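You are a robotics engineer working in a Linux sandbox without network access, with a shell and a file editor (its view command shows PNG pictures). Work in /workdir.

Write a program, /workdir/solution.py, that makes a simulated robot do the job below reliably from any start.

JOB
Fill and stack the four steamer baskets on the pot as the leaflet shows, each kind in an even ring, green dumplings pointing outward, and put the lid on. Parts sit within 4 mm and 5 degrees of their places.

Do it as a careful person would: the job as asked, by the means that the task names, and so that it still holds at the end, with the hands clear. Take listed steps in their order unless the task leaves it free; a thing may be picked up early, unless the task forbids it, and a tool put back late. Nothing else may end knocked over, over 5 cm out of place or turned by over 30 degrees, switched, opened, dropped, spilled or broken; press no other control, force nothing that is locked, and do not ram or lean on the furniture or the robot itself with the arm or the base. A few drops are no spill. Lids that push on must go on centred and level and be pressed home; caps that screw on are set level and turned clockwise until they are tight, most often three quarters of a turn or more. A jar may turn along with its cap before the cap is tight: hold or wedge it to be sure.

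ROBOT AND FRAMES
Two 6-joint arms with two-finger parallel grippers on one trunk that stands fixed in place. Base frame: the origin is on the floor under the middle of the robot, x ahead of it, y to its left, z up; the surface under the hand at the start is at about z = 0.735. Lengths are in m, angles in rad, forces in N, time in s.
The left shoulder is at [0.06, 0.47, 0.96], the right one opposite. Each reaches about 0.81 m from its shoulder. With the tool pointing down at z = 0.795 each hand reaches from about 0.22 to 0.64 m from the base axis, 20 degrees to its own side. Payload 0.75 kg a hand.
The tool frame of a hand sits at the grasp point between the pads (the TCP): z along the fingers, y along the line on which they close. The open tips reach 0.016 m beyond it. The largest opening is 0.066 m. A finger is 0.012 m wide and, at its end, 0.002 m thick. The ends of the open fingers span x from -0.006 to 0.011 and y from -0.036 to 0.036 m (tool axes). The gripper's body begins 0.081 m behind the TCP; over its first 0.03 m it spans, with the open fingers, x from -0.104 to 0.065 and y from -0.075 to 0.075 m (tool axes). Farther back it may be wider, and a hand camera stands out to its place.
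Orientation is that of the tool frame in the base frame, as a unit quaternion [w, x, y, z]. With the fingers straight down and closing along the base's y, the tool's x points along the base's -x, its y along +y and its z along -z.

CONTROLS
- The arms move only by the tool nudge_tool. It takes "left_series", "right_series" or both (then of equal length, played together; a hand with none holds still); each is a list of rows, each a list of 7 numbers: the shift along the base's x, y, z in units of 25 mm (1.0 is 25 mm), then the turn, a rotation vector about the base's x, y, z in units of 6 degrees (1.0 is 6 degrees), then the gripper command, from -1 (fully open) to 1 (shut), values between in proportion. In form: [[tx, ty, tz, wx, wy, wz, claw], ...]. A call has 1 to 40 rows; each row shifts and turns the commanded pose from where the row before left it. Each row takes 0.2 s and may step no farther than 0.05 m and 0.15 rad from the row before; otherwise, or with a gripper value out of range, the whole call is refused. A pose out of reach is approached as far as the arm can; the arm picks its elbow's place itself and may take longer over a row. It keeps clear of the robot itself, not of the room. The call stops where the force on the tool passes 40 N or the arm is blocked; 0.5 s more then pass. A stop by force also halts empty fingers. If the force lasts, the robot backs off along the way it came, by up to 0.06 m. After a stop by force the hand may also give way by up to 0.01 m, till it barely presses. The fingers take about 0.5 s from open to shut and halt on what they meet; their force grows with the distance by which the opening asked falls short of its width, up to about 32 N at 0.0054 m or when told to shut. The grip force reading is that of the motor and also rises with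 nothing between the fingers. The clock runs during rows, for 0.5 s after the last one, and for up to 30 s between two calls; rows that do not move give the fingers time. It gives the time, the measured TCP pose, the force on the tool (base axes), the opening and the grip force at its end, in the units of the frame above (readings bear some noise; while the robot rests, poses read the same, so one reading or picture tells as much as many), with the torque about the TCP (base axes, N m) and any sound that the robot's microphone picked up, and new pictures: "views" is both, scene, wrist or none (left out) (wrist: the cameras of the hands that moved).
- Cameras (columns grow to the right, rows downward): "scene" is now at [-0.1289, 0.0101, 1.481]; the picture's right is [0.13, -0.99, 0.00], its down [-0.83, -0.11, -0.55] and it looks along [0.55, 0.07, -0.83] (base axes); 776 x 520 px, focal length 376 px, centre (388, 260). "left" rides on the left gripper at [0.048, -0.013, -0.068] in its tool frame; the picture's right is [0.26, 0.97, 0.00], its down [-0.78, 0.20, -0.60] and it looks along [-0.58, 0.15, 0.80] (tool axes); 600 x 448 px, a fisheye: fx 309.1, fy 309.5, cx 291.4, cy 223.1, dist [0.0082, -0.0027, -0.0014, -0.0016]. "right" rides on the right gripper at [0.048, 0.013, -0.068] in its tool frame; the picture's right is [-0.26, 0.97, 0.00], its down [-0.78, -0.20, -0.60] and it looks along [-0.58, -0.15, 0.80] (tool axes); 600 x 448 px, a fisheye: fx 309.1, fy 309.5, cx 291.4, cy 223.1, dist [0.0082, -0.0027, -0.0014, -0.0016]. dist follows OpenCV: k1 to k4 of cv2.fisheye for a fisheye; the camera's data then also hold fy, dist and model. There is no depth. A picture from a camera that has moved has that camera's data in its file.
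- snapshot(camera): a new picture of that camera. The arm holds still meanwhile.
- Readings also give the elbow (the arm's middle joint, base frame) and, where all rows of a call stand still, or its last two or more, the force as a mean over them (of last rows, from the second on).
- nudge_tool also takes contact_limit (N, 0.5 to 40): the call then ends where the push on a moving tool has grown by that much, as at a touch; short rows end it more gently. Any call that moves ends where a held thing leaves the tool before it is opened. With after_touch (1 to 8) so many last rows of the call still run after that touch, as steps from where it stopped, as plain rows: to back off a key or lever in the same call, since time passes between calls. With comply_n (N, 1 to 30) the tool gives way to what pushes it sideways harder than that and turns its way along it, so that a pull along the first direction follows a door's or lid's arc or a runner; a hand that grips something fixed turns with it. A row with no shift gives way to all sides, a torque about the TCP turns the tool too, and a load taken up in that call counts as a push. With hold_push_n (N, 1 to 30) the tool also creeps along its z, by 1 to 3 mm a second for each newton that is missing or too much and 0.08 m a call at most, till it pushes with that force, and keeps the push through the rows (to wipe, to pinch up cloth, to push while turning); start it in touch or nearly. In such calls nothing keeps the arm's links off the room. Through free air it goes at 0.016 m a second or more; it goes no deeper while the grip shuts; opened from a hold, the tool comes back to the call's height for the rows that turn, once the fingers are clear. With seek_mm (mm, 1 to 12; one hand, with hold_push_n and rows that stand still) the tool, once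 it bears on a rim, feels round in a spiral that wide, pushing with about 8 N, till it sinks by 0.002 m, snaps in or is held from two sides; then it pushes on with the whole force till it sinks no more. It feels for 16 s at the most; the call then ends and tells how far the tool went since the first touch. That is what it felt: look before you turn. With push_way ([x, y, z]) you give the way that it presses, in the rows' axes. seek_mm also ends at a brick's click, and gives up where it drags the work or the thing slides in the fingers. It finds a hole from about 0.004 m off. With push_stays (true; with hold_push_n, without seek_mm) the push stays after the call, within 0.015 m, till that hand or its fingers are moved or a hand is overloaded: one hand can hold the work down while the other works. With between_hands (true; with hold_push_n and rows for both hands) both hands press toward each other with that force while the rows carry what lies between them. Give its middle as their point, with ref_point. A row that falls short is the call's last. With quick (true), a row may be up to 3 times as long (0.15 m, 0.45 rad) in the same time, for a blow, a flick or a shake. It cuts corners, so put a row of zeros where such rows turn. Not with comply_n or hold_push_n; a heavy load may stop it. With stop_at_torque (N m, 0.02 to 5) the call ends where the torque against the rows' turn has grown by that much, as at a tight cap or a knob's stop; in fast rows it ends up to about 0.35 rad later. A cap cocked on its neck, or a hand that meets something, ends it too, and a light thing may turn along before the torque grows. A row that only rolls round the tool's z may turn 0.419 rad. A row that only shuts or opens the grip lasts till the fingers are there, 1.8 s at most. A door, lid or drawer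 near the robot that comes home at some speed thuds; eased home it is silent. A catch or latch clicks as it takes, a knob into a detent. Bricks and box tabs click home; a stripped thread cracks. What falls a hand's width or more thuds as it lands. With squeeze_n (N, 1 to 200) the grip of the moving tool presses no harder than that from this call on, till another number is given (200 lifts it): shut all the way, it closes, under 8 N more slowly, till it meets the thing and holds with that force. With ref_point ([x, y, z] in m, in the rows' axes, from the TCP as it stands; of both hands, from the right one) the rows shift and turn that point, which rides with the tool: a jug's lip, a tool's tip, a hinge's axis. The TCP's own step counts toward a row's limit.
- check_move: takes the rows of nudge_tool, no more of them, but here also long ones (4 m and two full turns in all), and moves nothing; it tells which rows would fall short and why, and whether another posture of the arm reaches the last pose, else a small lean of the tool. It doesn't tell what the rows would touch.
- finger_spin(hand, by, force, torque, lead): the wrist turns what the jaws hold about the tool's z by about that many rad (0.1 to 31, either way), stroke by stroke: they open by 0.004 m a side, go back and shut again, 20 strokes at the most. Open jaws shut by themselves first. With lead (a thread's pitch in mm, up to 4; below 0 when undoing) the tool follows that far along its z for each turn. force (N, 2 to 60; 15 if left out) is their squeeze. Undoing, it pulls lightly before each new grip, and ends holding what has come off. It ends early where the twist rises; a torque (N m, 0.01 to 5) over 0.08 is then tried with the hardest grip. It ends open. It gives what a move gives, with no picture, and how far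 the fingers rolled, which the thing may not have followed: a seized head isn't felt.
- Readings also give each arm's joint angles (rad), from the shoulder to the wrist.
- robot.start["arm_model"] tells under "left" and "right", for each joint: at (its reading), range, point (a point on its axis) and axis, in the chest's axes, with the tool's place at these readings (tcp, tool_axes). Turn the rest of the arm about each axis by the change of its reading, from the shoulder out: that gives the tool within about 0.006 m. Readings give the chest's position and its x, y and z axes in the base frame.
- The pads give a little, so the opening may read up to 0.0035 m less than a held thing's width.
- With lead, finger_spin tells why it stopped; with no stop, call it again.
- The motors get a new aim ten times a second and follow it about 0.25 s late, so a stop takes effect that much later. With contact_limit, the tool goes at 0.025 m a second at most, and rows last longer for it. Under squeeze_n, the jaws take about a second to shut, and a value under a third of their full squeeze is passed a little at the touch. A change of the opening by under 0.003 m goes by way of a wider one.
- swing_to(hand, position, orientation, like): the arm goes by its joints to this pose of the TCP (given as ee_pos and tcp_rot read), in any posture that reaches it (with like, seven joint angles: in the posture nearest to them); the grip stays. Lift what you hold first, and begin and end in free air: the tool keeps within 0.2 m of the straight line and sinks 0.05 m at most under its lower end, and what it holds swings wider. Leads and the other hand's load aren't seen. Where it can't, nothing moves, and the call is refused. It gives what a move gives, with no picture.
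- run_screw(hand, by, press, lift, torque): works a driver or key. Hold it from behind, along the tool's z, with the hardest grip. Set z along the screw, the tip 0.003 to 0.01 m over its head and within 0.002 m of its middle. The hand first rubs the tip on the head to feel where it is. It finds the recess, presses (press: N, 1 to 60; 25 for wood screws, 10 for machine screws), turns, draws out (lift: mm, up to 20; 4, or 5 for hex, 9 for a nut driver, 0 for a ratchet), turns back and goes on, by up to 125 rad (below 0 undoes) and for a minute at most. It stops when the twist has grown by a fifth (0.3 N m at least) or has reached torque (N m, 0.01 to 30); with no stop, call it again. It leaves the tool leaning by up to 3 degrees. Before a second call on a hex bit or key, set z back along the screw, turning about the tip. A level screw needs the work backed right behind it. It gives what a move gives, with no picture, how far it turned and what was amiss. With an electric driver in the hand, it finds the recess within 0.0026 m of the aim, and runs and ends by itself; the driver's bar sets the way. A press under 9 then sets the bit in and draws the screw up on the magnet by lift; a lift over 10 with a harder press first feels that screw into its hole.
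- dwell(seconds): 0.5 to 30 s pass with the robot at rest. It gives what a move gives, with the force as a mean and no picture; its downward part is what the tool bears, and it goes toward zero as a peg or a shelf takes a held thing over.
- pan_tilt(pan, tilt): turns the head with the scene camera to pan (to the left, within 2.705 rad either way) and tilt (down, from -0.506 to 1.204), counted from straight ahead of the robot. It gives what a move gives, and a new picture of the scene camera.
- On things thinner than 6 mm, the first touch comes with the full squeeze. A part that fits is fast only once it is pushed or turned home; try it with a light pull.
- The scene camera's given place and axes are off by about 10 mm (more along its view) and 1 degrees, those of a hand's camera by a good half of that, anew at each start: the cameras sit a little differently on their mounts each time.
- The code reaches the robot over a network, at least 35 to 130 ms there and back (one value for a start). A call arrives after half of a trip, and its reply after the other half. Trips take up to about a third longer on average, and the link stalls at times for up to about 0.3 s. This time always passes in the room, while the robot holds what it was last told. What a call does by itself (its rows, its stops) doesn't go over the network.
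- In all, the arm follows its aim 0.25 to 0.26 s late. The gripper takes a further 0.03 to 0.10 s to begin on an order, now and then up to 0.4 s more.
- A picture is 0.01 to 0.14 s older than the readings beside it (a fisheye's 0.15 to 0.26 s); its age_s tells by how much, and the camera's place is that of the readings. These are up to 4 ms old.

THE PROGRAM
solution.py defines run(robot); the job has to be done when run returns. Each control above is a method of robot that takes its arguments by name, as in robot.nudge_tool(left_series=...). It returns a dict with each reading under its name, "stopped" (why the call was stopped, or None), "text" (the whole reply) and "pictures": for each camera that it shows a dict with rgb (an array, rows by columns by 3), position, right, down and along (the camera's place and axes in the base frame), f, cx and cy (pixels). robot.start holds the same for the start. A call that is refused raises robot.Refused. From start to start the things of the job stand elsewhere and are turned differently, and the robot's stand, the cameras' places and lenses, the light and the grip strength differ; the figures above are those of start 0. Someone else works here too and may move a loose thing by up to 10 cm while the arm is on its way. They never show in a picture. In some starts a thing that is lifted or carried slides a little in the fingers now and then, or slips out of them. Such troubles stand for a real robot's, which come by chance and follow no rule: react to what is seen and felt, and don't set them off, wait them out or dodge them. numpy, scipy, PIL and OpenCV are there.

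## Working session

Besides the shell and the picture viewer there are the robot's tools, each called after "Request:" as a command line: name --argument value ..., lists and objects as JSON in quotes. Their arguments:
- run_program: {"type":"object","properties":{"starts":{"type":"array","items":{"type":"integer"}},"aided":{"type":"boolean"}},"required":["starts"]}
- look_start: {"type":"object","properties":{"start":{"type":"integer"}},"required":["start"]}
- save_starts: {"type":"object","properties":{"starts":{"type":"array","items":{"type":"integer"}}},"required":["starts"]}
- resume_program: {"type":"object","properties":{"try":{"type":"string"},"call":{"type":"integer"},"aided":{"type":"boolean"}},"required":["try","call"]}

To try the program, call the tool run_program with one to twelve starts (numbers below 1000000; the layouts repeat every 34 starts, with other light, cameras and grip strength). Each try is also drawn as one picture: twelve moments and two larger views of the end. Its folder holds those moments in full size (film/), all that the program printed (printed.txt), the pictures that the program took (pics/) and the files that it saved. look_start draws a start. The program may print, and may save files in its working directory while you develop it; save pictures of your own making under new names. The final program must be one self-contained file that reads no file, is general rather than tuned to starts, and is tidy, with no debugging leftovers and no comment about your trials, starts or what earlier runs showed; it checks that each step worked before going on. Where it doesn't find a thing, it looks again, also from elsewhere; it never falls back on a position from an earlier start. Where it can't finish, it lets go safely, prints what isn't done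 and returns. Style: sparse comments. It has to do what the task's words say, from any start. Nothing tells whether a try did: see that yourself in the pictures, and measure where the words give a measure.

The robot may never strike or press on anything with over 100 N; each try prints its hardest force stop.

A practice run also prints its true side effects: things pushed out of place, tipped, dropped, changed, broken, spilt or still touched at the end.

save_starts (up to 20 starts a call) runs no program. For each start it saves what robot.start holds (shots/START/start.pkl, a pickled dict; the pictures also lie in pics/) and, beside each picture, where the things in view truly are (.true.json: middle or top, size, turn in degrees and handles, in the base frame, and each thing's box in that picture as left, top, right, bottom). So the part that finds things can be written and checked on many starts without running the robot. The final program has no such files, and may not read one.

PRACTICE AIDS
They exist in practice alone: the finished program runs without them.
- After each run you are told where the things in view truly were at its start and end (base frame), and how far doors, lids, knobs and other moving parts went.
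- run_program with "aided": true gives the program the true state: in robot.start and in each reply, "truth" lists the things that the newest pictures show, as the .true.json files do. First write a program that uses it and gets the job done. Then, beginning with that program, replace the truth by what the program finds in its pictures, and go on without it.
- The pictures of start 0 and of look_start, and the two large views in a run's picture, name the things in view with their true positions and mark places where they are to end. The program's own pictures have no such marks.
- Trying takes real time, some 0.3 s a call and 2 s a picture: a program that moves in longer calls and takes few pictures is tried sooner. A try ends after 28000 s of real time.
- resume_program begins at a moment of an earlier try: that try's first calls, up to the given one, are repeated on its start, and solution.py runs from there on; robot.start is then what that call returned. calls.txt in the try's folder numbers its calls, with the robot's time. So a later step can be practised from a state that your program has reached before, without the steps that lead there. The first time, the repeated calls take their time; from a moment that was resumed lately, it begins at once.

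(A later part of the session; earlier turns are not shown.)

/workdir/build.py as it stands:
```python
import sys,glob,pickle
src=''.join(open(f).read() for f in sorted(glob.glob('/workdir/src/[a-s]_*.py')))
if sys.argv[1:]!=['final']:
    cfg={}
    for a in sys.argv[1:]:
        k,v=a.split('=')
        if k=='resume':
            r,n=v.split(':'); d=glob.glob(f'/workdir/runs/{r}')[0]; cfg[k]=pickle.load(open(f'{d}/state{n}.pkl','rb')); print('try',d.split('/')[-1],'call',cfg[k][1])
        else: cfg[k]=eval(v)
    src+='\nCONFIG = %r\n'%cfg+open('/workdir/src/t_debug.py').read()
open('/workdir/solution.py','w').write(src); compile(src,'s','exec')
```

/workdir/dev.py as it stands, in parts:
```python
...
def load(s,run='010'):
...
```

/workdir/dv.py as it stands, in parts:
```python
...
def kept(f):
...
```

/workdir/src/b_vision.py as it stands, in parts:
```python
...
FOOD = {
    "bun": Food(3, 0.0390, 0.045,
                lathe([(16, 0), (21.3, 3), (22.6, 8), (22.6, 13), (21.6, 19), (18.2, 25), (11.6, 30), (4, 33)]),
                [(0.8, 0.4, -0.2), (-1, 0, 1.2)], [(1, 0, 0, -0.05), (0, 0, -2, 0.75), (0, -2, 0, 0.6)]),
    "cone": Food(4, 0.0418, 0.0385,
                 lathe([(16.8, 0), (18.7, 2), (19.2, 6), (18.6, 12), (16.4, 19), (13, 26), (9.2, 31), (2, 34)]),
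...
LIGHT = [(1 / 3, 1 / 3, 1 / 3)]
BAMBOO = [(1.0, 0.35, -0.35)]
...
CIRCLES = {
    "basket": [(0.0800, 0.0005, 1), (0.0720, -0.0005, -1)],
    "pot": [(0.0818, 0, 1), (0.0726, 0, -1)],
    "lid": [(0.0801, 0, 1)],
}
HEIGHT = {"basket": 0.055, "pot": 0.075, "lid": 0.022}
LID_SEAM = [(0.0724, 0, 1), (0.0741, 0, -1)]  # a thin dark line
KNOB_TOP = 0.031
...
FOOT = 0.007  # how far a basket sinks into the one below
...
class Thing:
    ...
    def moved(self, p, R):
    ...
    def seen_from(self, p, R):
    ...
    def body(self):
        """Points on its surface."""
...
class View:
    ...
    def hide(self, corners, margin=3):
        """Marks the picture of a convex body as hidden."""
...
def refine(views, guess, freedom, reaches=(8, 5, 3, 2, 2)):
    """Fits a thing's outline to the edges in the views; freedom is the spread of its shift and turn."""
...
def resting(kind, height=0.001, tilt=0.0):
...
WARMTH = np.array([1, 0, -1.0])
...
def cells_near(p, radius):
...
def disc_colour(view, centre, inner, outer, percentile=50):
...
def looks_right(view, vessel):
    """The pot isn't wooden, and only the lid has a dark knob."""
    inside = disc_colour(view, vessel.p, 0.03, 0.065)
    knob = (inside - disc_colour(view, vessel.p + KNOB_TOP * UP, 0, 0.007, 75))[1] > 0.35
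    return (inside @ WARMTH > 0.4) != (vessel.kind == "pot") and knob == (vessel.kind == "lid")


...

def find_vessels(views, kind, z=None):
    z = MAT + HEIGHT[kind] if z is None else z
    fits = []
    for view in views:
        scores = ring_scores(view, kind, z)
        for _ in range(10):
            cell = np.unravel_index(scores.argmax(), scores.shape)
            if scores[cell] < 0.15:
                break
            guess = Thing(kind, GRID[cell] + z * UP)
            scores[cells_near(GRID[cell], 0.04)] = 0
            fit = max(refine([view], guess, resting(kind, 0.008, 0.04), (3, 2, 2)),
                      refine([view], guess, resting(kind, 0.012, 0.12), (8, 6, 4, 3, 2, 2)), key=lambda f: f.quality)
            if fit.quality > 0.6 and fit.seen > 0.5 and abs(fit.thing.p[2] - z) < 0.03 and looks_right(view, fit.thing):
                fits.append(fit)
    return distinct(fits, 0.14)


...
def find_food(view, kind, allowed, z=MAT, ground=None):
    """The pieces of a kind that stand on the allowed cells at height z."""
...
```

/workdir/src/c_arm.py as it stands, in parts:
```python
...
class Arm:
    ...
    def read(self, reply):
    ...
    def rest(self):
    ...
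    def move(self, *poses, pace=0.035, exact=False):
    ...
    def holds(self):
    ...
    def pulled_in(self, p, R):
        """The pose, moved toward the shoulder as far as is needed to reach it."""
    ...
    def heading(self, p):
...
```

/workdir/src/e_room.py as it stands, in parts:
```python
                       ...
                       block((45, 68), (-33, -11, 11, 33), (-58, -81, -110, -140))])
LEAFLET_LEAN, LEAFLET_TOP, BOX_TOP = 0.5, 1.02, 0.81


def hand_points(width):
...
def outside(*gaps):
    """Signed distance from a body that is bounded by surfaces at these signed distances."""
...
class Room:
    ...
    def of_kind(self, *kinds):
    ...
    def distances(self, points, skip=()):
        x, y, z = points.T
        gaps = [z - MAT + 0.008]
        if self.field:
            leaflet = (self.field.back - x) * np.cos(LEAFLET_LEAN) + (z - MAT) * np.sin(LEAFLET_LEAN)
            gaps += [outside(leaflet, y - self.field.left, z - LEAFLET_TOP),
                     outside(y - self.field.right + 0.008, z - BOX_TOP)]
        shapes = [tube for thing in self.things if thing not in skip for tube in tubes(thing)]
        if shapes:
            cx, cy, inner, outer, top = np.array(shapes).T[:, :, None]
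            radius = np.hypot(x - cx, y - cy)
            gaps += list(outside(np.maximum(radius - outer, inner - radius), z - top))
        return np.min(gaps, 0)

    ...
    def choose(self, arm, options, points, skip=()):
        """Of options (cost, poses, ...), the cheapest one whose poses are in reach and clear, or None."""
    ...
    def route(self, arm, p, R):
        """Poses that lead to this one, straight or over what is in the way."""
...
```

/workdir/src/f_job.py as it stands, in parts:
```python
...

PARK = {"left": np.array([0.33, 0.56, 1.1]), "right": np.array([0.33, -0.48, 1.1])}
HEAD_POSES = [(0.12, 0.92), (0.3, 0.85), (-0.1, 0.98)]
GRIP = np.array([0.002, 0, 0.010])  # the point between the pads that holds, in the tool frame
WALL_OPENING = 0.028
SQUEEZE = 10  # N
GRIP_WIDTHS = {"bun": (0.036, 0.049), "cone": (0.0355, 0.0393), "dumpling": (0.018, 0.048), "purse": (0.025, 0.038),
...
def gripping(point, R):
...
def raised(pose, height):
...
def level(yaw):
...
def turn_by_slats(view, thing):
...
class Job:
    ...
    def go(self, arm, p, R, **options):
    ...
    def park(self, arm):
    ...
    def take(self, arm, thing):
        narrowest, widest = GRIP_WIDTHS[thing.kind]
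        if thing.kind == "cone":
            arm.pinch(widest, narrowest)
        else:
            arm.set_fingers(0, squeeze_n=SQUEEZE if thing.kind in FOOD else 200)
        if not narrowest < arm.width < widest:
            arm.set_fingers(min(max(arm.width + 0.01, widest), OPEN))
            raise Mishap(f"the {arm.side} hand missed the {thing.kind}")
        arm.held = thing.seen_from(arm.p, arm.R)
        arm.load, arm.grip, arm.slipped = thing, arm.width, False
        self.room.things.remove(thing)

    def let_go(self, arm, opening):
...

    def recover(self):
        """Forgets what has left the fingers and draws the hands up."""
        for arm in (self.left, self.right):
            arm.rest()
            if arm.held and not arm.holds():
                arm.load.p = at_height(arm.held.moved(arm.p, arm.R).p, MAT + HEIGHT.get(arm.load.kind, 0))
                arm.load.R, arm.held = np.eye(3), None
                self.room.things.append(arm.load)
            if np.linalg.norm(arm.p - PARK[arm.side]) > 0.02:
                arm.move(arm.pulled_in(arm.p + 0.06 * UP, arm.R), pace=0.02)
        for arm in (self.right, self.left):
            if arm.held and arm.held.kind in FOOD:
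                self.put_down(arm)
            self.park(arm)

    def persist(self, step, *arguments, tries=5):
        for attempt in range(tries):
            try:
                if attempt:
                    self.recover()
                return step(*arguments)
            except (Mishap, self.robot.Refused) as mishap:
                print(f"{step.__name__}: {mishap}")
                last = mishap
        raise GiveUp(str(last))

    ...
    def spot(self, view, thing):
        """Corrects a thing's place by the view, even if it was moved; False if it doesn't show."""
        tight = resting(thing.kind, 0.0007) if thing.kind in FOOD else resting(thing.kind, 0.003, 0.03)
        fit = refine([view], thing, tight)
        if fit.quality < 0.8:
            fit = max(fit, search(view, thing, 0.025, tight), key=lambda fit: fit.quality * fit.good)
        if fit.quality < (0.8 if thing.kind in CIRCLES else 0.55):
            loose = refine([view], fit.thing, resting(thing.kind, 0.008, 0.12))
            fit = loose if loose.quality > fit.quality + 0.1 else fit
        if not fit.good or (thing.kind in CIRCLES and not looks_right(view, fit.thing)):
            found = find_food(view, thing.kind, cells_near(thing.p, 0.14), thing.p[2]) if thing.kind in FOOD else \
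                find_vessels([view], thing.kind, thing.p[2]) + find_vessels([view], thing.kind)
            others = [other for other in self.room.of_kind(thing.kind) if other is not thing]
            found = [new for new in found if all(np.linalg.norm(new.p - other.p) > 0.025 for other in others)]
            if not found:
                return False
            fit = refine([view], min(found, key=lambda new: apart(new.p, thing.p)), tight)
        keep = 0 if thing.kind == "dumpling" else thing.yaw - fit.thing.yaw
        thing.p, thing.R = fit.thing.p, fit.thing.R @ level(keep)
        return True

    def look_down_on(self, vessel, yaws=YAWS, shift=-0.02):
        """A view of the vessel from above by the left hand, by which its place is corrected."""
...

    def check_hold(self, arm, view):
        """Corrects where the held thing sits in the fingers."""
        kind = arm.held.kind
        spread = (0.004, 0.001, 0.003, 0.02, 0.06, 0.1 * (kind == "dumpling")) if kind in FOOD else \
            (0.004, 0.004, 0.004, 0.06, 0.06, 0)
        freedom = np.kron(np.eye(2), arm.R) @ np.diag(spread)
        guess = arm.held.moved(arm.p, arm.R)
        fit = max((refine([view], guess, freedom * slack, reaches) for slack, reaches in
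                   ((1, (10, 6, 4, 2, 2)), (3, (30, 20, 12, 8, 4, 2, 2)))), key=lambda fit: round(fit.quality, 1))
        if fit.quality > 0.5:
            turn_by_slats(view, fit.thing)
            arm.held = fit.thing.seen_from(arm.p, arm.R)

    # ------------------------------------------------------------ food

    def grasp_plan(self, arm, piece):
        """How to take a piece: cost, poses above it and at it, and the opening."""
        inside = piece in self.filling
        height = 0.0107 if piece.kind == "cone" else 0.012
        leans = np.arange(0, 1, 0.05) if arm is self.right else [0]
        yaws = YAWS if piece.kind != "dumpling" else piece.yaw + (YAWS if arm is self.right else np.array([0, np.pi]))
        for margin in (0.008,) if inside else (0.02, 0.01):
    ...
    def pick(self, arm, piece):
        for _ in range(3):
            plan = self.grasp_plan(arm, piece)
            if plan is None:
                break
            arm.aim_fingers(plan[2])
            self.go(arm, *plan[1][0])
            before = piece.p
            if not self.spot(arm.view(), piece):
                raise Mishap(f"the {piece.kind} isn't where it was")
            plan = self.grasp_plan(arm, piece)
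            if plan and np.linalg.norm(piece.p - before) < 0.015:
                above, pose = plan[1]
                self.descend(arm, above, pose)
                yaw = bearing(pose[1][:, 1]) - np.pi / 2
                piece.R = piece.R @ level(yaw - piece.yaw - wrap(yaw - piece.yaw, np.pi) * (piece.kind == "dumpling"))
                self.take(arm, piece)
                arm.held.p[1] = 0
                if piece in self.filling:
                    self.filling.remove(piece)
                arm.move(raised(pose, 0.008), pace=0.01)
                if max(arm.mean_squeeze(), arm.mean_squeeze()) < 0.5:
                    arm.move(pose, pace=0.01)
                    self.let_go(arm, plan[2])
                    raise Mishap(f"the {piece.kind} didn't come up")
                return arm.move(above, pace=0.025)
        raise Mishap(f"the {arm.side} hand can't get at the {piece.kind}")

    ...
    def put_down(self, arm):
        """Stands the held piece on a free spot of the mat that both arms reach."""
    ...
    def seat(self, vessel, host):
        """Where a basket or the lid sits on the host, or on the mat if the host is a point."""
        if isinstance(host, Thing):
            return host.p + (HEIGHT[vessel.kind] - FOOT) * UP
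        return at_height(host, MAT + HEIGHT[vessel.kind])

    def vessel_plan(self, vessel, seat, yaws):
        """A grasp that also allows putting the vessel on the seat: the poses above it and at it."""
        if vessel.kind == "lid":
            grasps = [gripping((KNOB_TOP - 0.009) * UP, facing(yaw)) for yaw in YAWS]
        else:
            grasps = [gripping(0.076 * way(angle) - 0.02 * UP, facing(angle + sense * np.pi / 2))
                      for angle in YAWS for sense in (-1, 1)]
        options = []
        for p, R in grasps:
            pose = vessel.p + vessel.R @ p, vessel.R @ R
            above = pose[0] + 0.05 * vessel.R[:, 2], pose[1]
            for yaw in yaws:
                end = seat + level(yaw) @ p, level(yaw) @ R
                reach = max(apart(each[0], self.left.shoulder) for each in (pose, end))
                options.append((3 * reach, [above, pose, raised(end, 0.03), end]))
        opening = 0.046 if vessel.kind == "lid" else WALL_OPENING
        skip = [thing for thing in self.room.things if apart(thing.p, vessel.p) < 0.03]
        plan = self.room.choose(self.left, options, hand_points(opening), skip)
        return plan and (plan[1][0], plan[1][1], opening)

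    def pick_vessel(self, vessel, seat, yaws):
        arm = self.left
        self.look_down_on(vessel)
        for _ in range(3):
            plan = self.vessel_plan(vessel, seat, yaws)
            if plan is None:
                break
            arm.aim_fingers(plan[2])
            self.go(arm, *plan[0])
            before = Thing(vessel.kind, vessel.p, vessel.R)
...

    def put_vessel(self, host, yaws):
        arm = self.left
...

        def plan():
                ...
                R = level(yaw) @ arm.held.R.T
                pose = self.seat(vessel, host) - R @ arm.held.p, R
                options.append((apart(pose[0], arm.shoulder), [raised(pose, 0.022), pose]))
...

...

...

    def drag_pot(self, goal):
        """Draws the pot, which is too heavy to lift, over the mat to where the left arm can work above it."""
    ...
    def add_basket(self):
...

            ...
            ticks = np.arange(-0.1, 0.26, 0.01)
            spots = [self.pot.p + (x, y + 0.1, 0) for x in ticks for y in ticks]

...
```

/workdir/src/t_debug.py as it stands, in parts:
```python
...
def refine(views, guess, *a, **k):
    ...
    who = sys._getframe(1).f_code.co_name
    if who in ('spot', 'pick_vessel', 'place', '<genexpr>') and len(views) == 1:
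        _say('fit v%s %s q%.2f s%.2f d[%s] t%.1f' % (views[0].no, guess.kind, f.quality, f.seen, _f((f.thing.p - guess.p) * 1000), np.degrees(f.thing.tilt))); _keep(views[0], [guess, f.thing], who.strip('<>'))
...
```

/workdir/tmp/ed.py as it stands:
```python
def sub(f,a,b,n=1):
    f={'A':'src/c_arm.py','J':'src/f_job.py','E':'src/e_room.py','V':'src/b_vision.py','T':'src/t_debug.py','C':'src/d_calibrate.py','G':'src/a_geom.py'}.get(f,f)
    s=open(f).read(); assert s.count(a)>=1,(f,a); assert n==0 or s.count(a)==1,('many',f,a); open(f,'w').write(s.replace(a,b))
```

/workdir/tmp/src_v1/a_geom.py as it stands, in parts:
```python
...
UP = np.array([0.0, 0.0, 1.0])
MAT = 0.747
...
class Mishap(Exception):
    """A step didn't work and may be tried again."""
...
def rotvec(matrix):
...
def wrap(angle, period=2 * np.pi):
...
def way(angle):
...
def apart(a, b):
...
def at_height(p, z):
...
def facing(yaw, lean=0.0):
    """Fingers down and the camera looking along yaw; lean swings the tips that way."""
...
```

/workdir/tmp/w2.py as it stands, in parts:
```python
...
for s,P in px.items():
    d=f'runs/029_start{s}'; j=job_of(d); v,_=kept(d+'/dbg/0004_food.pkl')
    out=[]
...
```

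```bash
cd /workdir; cat > tmp/e2.py <<'E'
import sys; sys.path.insert(0,'/workdir/tmp')
from ed import sub
sub('V','''        if near_lid:
''','''        if near_lid and not fine:
''')
sub('V','''        return FOOD[self.kind].colours if self.kind in FOOD else STEEL if self.kind == "pot" else BAMBOO
''','''        return FOOD[self.kind].colours if self.kind in FOOD else COLOURS[self.kind]
''')
sub('V','''BAMBOO = [(1.0, 0.35, -0.35)]
STEEL = LIGHT + [(-0.25, -0.25, -0.25)]
''','''COLOURS = {"basket": [(1.0, 0.35, -0.35)], "lid": [(1.7, 0.6, -0.6)], "pot": LIGHT + [(-0.25, -0.25, -0.25)]}
''')
E
python3 tmp/e2.py; python3 tmp/h1.py | grep lid | cut -c1-100 | head -12
cat > tmp/l5.py <<'E'
import sys; sys.path.insert(0,'/workdir')
from dv import *
import collections
W=collections.defaultdict(list)
for f in sorted(glob.glob('runs/0[12]*/dbg/*_spot.pkl')):
    D=pickle.load(open(f,'rb')); k=D['things'][-1][0]
    if k not in CIRCLES: continue
    v,T=kept(f); fit=refine([v],T[-1],resting(k,0.003,0.03)); t=fit.thing
    if k=='lid': 
        g=refine([v],T[0],resting(k,0.003,0.03)); print(f[5:-9],'q%.2f'%g.quality,((g.thing.p-T[0].p)*1000).round(1),'t%.1f'%np.degrees(g.thing.tilt),(g.thing.p*1000).round(1))
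    if fit.quality<0.7: continue
    rim=disc_colour(v,t.p,0.0745,0.0775); ins=disc_colour(v,t.p,0.03,0.065); c=disc_colour(v,t.p+KNOB_TOP*UP,0,0.007,75)
    W[k].append((rim@WARMTH,ins@WARMTH,(rim-c)[1],(ins-c)[1],min((rim-c)[1],(ins-c)[1])))
for k,w in W.items(): print(k,len(w),np.nanmin(w,0).round(2),np.nanmax(w,0).round(2))
E
python3 tmp/l5.py | tail -42 | sed 's/029_start//;s/.dbg//'
```

```text
029_start0 0064 lid 0.3 q0.83 s0.57 d[ 0.2  0.1 -0.4] r[-0.2 -0.2  0. ] | q0.83 s0.58 d[ 0.2  0.1 -0
029_start0 0074 lid -5.4 q0.50 s0.60 d[4.2 0.2 1.5] r[-0.8  3.1 -0. ] | q0.72 s0.57 d[10.2  2.  -2.6
029_start0 0094 lid 0.5 q0.81 s0.57 d[ 0.1  0.2 -0.4] r[-0.4 -0.5  0. ] | q0.48 s0.60 d[-6.3 -1.7  2
029_start0 0124 lid 1.0 q0.60 s0.56 d[-0.3 -0.5  1.4] r[ 0.6 -1.3  0. ] | q0.50 s0.60 d[-7.1 -1.6  3
029_start0 0148 lid 0.2 q0.79 s0.57 d[ 0.3  0.2 -0.4] r[-0.3 -0.1  0. ] | q0.69 s0.57 d[ 1.5 -2.4  4
029_start20 0063 lid 0.3 q0.90 s0.48 d[ 0.   0.3 -0.3] r[-0.3 -0.   0. ] | q0.89 s0.49 d[-0.   0.5 -
029_start32 0065 lid -0.0 q0.87 s0.45 d[-0.2  0.3 -0.3] r[-0.5 -0.1  0. ] | q0.80 s0.46 d[ 3.1  0.7 
029_start32 0092 lid -0.9 q0.65 s0.47 d[-1.2 -0.7  2.8] r[ 1.  -2.3 -0. ] | q0.33 s0.43 d[ 3.   3.4 
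029_start32 0115 lid -0.7 q0.68 s0.46 d[-1.  -0.8  2.7] r[ 1.2 -2.2  0. ] | q0.36 s0.41 d[  2.9   2.
029_start32 0138 lid 0.1 q0.66 s0.46 d[-0.7 -0.6  2.7] r[ 1. -2.  0.] | q0.32 s0.42 d[ 3.7  3.4 -8.2
029_start32 0163 lid -0.8 q0.67 s0.46 d[-0.6 -0.8  2.5] r[ 1.2 -1.9 -0. ] | q0.36 s0.43 d[ 3.6  3.2 
029_start4 0069 lid 0.6 q0.76 s0.53 d[-0.3 -0.1  0.2] r[ 0.2 -1.1 -0. ] | q0.29 s0.50 d[  2.8   4.2 
011_start0/0056 q0.80 [-0.3 -0.6  0.4] t0.4 [367.7  27.1 768.9]
011_start0/0075 q0.74 [-1.5  0.1 -0.6] t0.3 [370.9 389.4 817. ]
015_start0/0056 q0.79 [ 0.1 -0.4 -0.9] t0.2 [366.4  27.7 768.3]
015_start0/0072 q0.82 [-1.   0.3 -0.4] t0.1 [369.8 389.9 816.8]
015_start20/0056 q0.85 [0.1 0.7 0.9] t0.4 [420.1 180.1 770.3]
015_start20/0072 q0.78 [0.1 0.  0.1] t0.6 [420.2 584.1 817.7]
015_start4/0059 q0.76 [ 0.2  0.7 -0.8] t0.2 [421.1  79.2 769.3]
015_start4/0076 q0.80 [-1.3  5.2 -0.4] t0.3 [424.9 443.8 817. ]
0/0057 q0.79 [ 0.3 -0.3 -1.2] t0.2 [368.2  27.4 767.9]
0/0081 q0.82 [-5.3  6.1 -1. ] t0.2 [369.8 394.9 816.8]
0/0087 q0.75 [ 0.1 -0.3  0.2] t0.2 [369.8 394.5 816.8]
0/0102 q0.55 [ 0.8  4.3 -0.1] t0.4 [377.  393.  818.8]
0/0108 q0.72 [ 0.  -0.6 -1. ] t5.9 [377.  392.7 821.3]Traceback (most recent call last):
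  File "/workdir/tmp/l5.py", line 8, in <module>
    v,T=kept(f); fit=refine([v],T[-1],resting(k,0.003,0.03)); t=fit.thing
                     ~~~~~~^^^^^^^^^^^^^^^^^^^^^^^^^^^^^^^^^
  File "S", line 290, in refine
  File "S", line 177, in outline
TypeError: can't multiply sequence by non-int of type 'numpy.bool'
```

```bash
cd /workdir; python3 - <<'E'
import sys; sys.path.insert(0,'/workdir/tmp')
from ed import sub
sub('V','CIRCLES[self.kind] + LID_SEAM * (near_lid and fine)]','CIRCLES[self.kind] + (LID_SEAM if near_lid and fine else [])]')
E
python3 tmp/l5.py | tail -36 | sed 's/029_start//;s/.dbg//'
```

```text
0/0087 q0.75 [ 0.1 -0.3  0.2] t0.2 [369.8 394.5 816.8]
0/0102 q0.55 [ 0.8  4.3 -0.1] t0.4 [377.  393.  818.8]
0/0108 q0.72 [ 0.  -0.6 -1. ] t5.9 [377.  392.7 821.3]
0/0110 q0.90 [-0.8 -0.8  0.4] t5.5 [376.2 392.5 822.7]
0/0112 q0.74 [ 0.5  0.2 -1.4] t6.1 [376.7 392.6 821.3]
0/0114 q0.90 [-0.1 -0.   0.1] t5.7 [376.1 392.4 822.8]
0/0116 q0.62 [ 0.6  0.3 -1.8] t5.9 [376.7 392.7 821. ]
0/0132 q0.74 [0.6 4.1 2. ] t5.3 [376.1 393.4 821.6]
0/0138 q0.74 [ 0.3 -0.1 -1. ] t5.9 [376.7 393.4 821.1]
0/0155 q0.55 [ 0.9  5.3 -0.4] t0.6 [375.7 394.1 818.4]
20/0056 q0.88 [-0.7  1.3  1.1] t0.4 [420.4 180.9 770.4]
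20/0071 q0.75 [0.1 0.  0.1] t0.4 [419.8 583.  817.4]
32/0057 q0.90 [-1.  -0.2  1.9] t0.3 [376.6 118.9 769.6]
32/0074 q0.74 [-0. -0.  0.] t0.5 [398.3 489.5 817. ]
32/0080 q0.81 [ 0.4 -0.2  0.1] t0.3 [398.8 489.3 817. ]
32/0084 q0.80 [ 0.1 -0.3  0.2] t0.3 [398.7 489.  817. ]
32/0100 q0.62 [0.6 1.7 0.4] t2.0 [391.  484.3 817.9]
32/0106 q0.78 [1.3 0.5 1.4] t4.2 [390.4 486.9 821.1]
32/0125 q0.81 [0.4 4.1 2.9] t3.3 [392.  486.1 820.5]
32/0131 q0.77 [0.6 0.4 1.4] t3.6 [391.8 486.3 821.3]
32/0149 q0.82 [-0.1  3.8  2.7] t3.7 [389.2 485.2 821.1]
32/0155 q0.80 [1.1 0.4 0.9] t4.0 [389.7 485.5 821.4]
32/0172 q0.81 [-0.4  3.7  3.6] t3.3 [390.7 487.1 820.6]
4/0062 q0.79 [ 0.9  0.6 -0.6] t0.1 [422.8  79.3 769.4]
4/0075 q0.77 [-2.1  5.7  1.4] t2.4 [424.8 447.  820.8]
4/0081 q0.78 [ 0.8 -0.5  0.5] t2.7 [425.5 446.6 821. ]
4/0099 q0.78 [-1.7  4.5  1.4] t2.6 [427.8 445.9 821. ]
4/0105 q0.68 [ 0.1 -0.8 -0. ] t2.8 [427.9 445.4 821. ]
4/0122 q0.76 [-2.4  2.5  2.5] t0.3 [422.2 444.7 816.8]
4/0128 q0.78 [0.4 0.1 0.3] t0.3 [422.4 444.8 817.1]
4/0145 q0.57 [2.3 4.3 1.2] t1.6 [428.7 444.  819. ]
4/0151 q0.73 [-0.3  0.1 -1. ] t3.8 [428.2 444.3 820.8]
4/0168 q0.77 [-4.8  1.2  0.3] t0.3 [421.9 445.2 816.8]
basket 195 [ 0.47  0.27 -0.52 -1.14 -1.14] [0.73 0.86 0.84 0.26 0.26]
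lid 38 [0.28 0.55 0.14 0.33 0.14] [0.7  0.68 1.18 1.27 1.18]
pot 20 [-0.03 -0.05 -0.76 -0.69 -0.76] [0.03 0.02 0.73 0.17 0.17]
```

```bash
cd /workdir; cat > tmp/e3.py <<'E'
import sys; sys.path.insert(0,'/workdir/tmp')
from ed import sub
sub('V','''    inside = disc_colour(view, vessel.p, 0.03, 0.065)
    knob = (inside - disc_colour(view, vessel.p + KNOB_TOP * UP, 0, 0.007, 75))[1] > 0.35
    return (inside @ WARMTH > 0.4) != (vessel.kind == "pot") and knob == (vessel.kind == "lid")
''','''    inside, rim = disc_colour(view, vessel.p, 0.03, 0.065), disc_colour(view, vessel.p, 0.0745, 0.0775)
    knob = (inside - disc_colour(view, vessel.p + KNOB_TOP * UP, 0, 0.007, 75))[1] > 0.32
    return ((inside + rim) @ WARMTH > 0.6) != (vessel.kind == "pot") and knob == (vessel.kind == "lid")
''')
sub('V','def find_vessels(views, kind, z=None):','def find_vessels(views, kind, z=None, least=0.6):')
sub('V','if fit.quality > 0.6 and fit.seen > 0.5 and abs','if fit.quality > least and fit.seen > 0.5 and abs')
sub('E','LEAFLET_LEAN, LEAFLET_TOP, BOX_TOP = 0.5, 1.02, 0.81\n','LEAFLET_LEAN, LEAFLET_TOP, BOX_TOP = 0.5, 1.02, 0.81\nWALLS = (-0.335, 1.055)  # the table\'s ends, counted from the right edge of the mat\n')
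sub('E','''                     outside(y - self.field.right + 0.008, z - BOX_TOP)]''','''                     outside(y - self.field.right + 0.008, z - BOX_TOP),
                     y - self.field.right - WALLS[0], self.field.right + WALLS[1] - y]''')
sub('J','np.array([0.33, 0.56, 1.1])','np.array([0.33, 0.51, 1.1])')
sub('J','WALL_OPENING = 0.028\n','WALL_OPENING, WALL_RADIUS, WALL_SHIFT = 0.028, 0.076, -0.0025\n')
sub('J','''        arm.held = thing.seen_from(arm.p, arm.R)
        arm.load,''','''        arm.held = thing.seen_from(arm.p, arm.R)
        if thing.kind != "pot":
            arm.held.p[1] = np.sign(arm.held.p[1]) * WALL_RADIUS * (thing.kind == "basket")
        arm.load,''')
sub('J','''                arm.held.p[1] = 0
''','')
s=open('src/f_job.py').read()
def between(a,b,new):
    global s
    i=s.index(a); j=s.index(b,i); s=s[:i]+new+s[j:]
between('    def recover(self):','    def persist(','''    def recover(self):
        """Empties the hands and draws them up."""
        for arm in (self.left, self.right):
            arm.rest()
            if arm.held and not arm.holds():
                arm.load.p = at_height(arm.held.moved(arm.p, arm.R).p, MAT + HEIGHT.get(arm.load.kind, 0))
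                arm.load.R, arm.held = np.eye(3), None
                self.room.things.append(arm.load)
            if arm.held and arm.held.kind == "pot":
                self.let_go(arm, WALL_OPENING)
            if arm.p[2] < PARK[arm.side][2] - 0.03:
                arm.move(arm.pulled_in(arm.p + 0.05 * UP, arm.R), pace=0.02)
        for arm in (self.right, self.left):
            if arm.held and arm.held.kind in FOOD:
                self.put_down(arm)
            elif arm.held:
                self.put_vessel(arm.load.p, YAWS)
            self.park(arm)

''')
between('        if not fit.good or (thing.kind in CIRCLES and not looks_right','        keep = 0 if','''        near = thing.kind in FOOD or apart(fit.thing.p, thing.p) < 0.012
        if not fit.good or not (near or looks_right(view, fit.thing)):
            found = find_food(view, thing.kind, cells_near(thing.p, 0.14), thing.p[2]) if thing.kind in FOOD else \\
                find_vessels([view], thing.kind, thing.p[2], 0.7) + find_vessels([view], thing.kind, None, 0.7)
            others = [other for other in self.room.of_kind(thing.kind) if other is not thing]
            found = [new for new in found if all(np.linalg.norm(new.p - other.p) > 0.025 for other in others)]
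            if not found:
                return False
            fit = refine([view], min(found, key=lambda new: np.linalg.norm(new.p - thing.p)), tight)
''')
between('    def check_hold(self','    # ------------------------------------------------------------ food','''    def check_hold(self, arm, view):
        """Corrects where the held thing sits in the fingers."""
        kind = arm.held.kind
        spread = (0.004, 0.001, 0.003, 0.02, 0.06, 0.1 * (kind == "dumpling")) if kind in FOOD else \\
            (0.002, 0.0005, 0.002, 0.015, 0.03, 0.02 * (kind == "basket"))
        about_grip = np.eye(6)
        about_grip[:3, 3:] = np.cross(np.eye(3), arm.held.p - GRIP).T
        freedom = np.kron(np.eye(2), arm.R) @ about_grip @ np.diag(spread)
        guess = arm.held.moved(arm.p, arm.R)
        fit = refine([view], guess, freedom)
        if fit.quality < 0.8:
            for reach in (14, 24):
                loose = refine([view], guess, 2.5 * freedom, (reach, 10, 6, 4, 2, 2))
                fit = loose if loose.quality > fit.quality + 0.15 else fit
        if fit.quality > 0.5:
            turn_by_slats(view, fit.thing)
            arm.held = fit.thing.seen_from(arm.p, arm.R)

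''')
between('    def vessel_plan(self','    def pick_vessel(','''    def vessel_plan(self, vessel, seat, yaws):
        """A grasp that also allows putting the vessel on the seat: the poses above it and at it, and the opening."""
        if vessel.kind == "lid":
            grasps = [gripping((KNOB_TOP - 0.009) * UP, facing(yaw)) for yaw in YAWS]
        else:
            grasps = [gripping(WALL_RADIUS * way(angle) + WALL_SHIFT * way(yaw) - 0.02 * UP, facing(yaw))
                      for angle in YAWS for yaw in (angle + np.pi / 2, angle - np.pi / 2)]
        spare = 0.008 * way(self.left.heading(seat)) + 0.03 * UP
        options = []
        for p, R in grasps:
            pose = vessel.p + vessel.R @ p, vessel.R @ R
            above = pose[0] + 0.05 * vessel.R[:, 2], pose[1]
            unseen = vessel.kind == "basket" and p @ R[:, 1] > 0
            for yaw in yaws:
                end = seat + level(yaw) @ p, level(yaw) @ R
                reach = max(apart(each[0], self.left.shoulder) for each in (pose, end))
                options.append((3 * reach + 0.3 * unseen, [above, pose, (end[0] + spare, end[1]), end]))
        opening = 0.046 if vessel.kind == "lid" else WALL_OPENING
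        skip = [thing for thing in self.room.things if apart(thing.p, vessel.p) < 0.03]
        plan = self.room.choose(self.left, options, hand_points(opening), skip)
        return plan and (plan[1][0], plan[1][1], opening)

''')
between('    def put_vessel(self','    def drag_pot(','''    def put_vessel(self, seat, yaws, host=None):
        arm = self.left
        vessel = arm.load

        def plan():
            options = []
            for yaw in yaws:
                R = level(yaw) @ arm.held.R.T
                pose = seat - R @ arm.held.p, R
                swing = np.linalg.norm(rotvec(R @ arm.R.T))
                options.append((apart(pose[0], arm.shoulder) + 0.03 * swing, [raised(pose, 0.022), pose]))
            best = self.room.choose(arm, options, hand_points(arm.width + 0.016))
            if best is None:
                raise Mishap(f"there is no way to put the {vessel.kind} down")
            return best[1]

        self.go(arm, *plan()[0])
        self.check_hold(arm, arm.view())
        if host:
            self.check_host(host)
        above, pose = plan()
        arm.move(*self.room.route(arm, *above), raised(pose, FOOT + 0.002), pace=0.015, exact=True)
        arm.move(raised(pose, -0.001), pace=0.004)
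        if arm.p[2] > pose[0][2] + FOOT + 0.005:
            raise Mishap(f"something is in the {vessel.kind}'s way")
        self.let_go(arm, arm.width + 0.016)
        arm.move(arm.pulled_in(pose[0] + 0.045 * UP, pose[1]), pace=0.02)

    def check_host(self, host):
        """Makes sure that the vessel under the held one is still there."""
        arm, view = self.left, self.head.view()
        view.hide(arm.held.moved(arm.p, arm.R).body()[::3])
        view.hide(arm.p + hand_points(arm.width) @ arm.R.T)
        fit = refine([view], host, resting(host.kind), (3, 2, 2))
        if fit.seen > 0.12 and (fit.quality < 0.4 or apart(fit.thing.p, host.p) > 0.005):
            raise Mishap(f"the {host.kind} isn't where it was")

    def move_vessel(self, vessel, host, yaw=None):
        """Puts a basket or the lid on the host, and makes sure that it has gone home."""
        yaws = YAWS[::3] if yaw is None else [yaw]
        nested = isinstance(host, Thing)
        if nested and apart(vessel.p, host.p) > 0.1:
            self.look_down_on(host)
        elif nested:
            self.spot(self.head.view(), host)
        seat = self.seat(vessel, host)
        self.pick_vessel(vessel, seat, yaws)
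        self.put_vessel(seat, YAWS if yaw is None else yaws, host if nested else None)
        self.look_down_on(vessel)
        if nested:
            if abs(vessel.p[2] - seat[2]) > 0.003 or vessel.tilt > 0.025:
                raise Mishap(f"the {vessel.kind} doesn't sit in the {host.kind}")
            host.p = at_height(vessel.p, host.p[2])
        if yaw is not None and abs(wrap(vessel.yaw - yaw)) > 0.06:
            raise Mishap(f"the {vessel.kind} sits askew")

''')
open('src/f_job.py','w').write(s)
E
python3 tmp/e3.py; grep -n "0.076" src/f_job.py
```

```text
6:WALL_OPENING, WALL_RADIUS, WALL_SHIFT = 0.028, 0.076, -0.0025
558:                        pose = gripping(pot.p + 0.076 * way(angle) - 0.014 * UP, R)
570:        outline = np.vstack([0.076 * compass(24) - 0.06 * UP, 0.082 * compass(24) - 0.012 * UP] +
```

```bash
cd /workdir; cat > tmp/e4.py <<'E'
import sys; sys.path.insert(0,'/workdir/tmp')
from ed import sub
sub('J','''        """Where a basket or the lid sits on the host, or on the mat if the host is a point."""
        if isinstance(host, Thing):
            return host.p + (HEIGHT[vessel.kind] - FOOT) * UP
        return at_height(host, MAT + HEIGHT[vessel.kind])
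''','''        """Where a basket or the lid is to sit; the host is another vessel or that place itself."""
        return host.p + (HEIGHT[vessel.kind] - FOOT) * UP if isinstance(host, Thing) else host
''')
sub('J','def put_vessel(self, seat, yaws, host=None):','def put_vessel(self, host, yaws):')
sub('J','pose = seat - R @ arm.held.p, R','pose = self.seat(vessel, host) - R @ arm.held.p, R')
sub('J','''        if host:
            self.check_host(host)''','''        if isinstance(host, Thing):
            self.check_host(host)''')
sub('J','''        fit = refine([view], host, resting(host.kind), (3, 2, 2))
        if fit.seen > 0.12 and (fit.quality < 0.4 or apart(fit.thing.p, host.p) > 0.005):
            raise Mishap(f"the {host.kind} isn't where it was")
''','''        fit = refine([view], host, resting(host.kind), (3, 2, 2))
        if fit.seen > 0.12 and (fit.quality < 0.4 or apart(fit.thing.p, host.p) > 0.008):
            raise Mishap(f"the {host.kind} isn't where it was")
        if fit.seen > 0.12 and apart(fit.thing.p, host.p) > 0.004:
            host.p = at_height(fit.thing.p, host.p[2])
''')
s=open('src/f_job.py').read()
def between(a,b,new):
    global s
    i=s.index(a); j=s.index(b,i); s=s[:i]+new+s[j:]
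between('    def move_vessel(self','    def drag_pot(','''    def move_vessel(self, vessel, host, yaw=None):
        """Puts a basket or the lid on the host; on the stack it has to go home."""
        nested = isinstance(host, Thing)
        if nested and apart(vessel.p, host.p) > 0.1:
            self.look_down_on(host)
        self.pick_vessel(vessel, self.seat(vessel, host), YAWS[::3] if yaw is None else [yaw])
        self.put_vessel(host, YAWS if yaw is None else [yaw])
        self.look_down_on(vessel)
        if nested:
            height, tilt = (0.003, 0.025) if host in self.stack else (0.009, 0.12)
            if abs(vessel.p[2] - self.seat(vessel, host)[2]) > height or vessel.tilt > tilt:
                raise Mishap(f"the {vessel.kind} doesn't sit in the {host.kind}")
            host.p = at_height(vessel.p, host.p[2])
        if yaw is not None and abs(wrap(vessel.yaw - yaw)) > 0.06:
            raise Mishap(f"the {vessel.kind} sits askew")

''')
open('src/f_job.py','w').write(s)
sub('J','spots = [self.pot.p + (x, y + 0.1, 0) for x in ticks for y in ticks]','spots = [at_height(self.pot.p + (x, y + 0.1, 0), MAT + HEIGHT["lid"]) for x in ticks for y in ticks]')
sub('J','''        keep = 0 if thing.kind == "dumpling" else thing.yaw - fit.thing.yaw
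''','''        if thing in self.stack:
            for other in self.filling + self.stack[:-1]:
                other.p = other.p + at_height(fit.thing.p - thing.p, 0)
        keep = 0 if thing.kind == "dumpling" else thing.yaw - fit.thing.yaw
''')
sub('T',"if who in ('spot', 'pick_vessel', 'place', '<genexpr>')","if who in ('spot', 'pick_vessel', 'place', 'check_hold', 'check_host')")
E
python3 tmp/e4.py; python3 build.py
```

```text
(no output)
```

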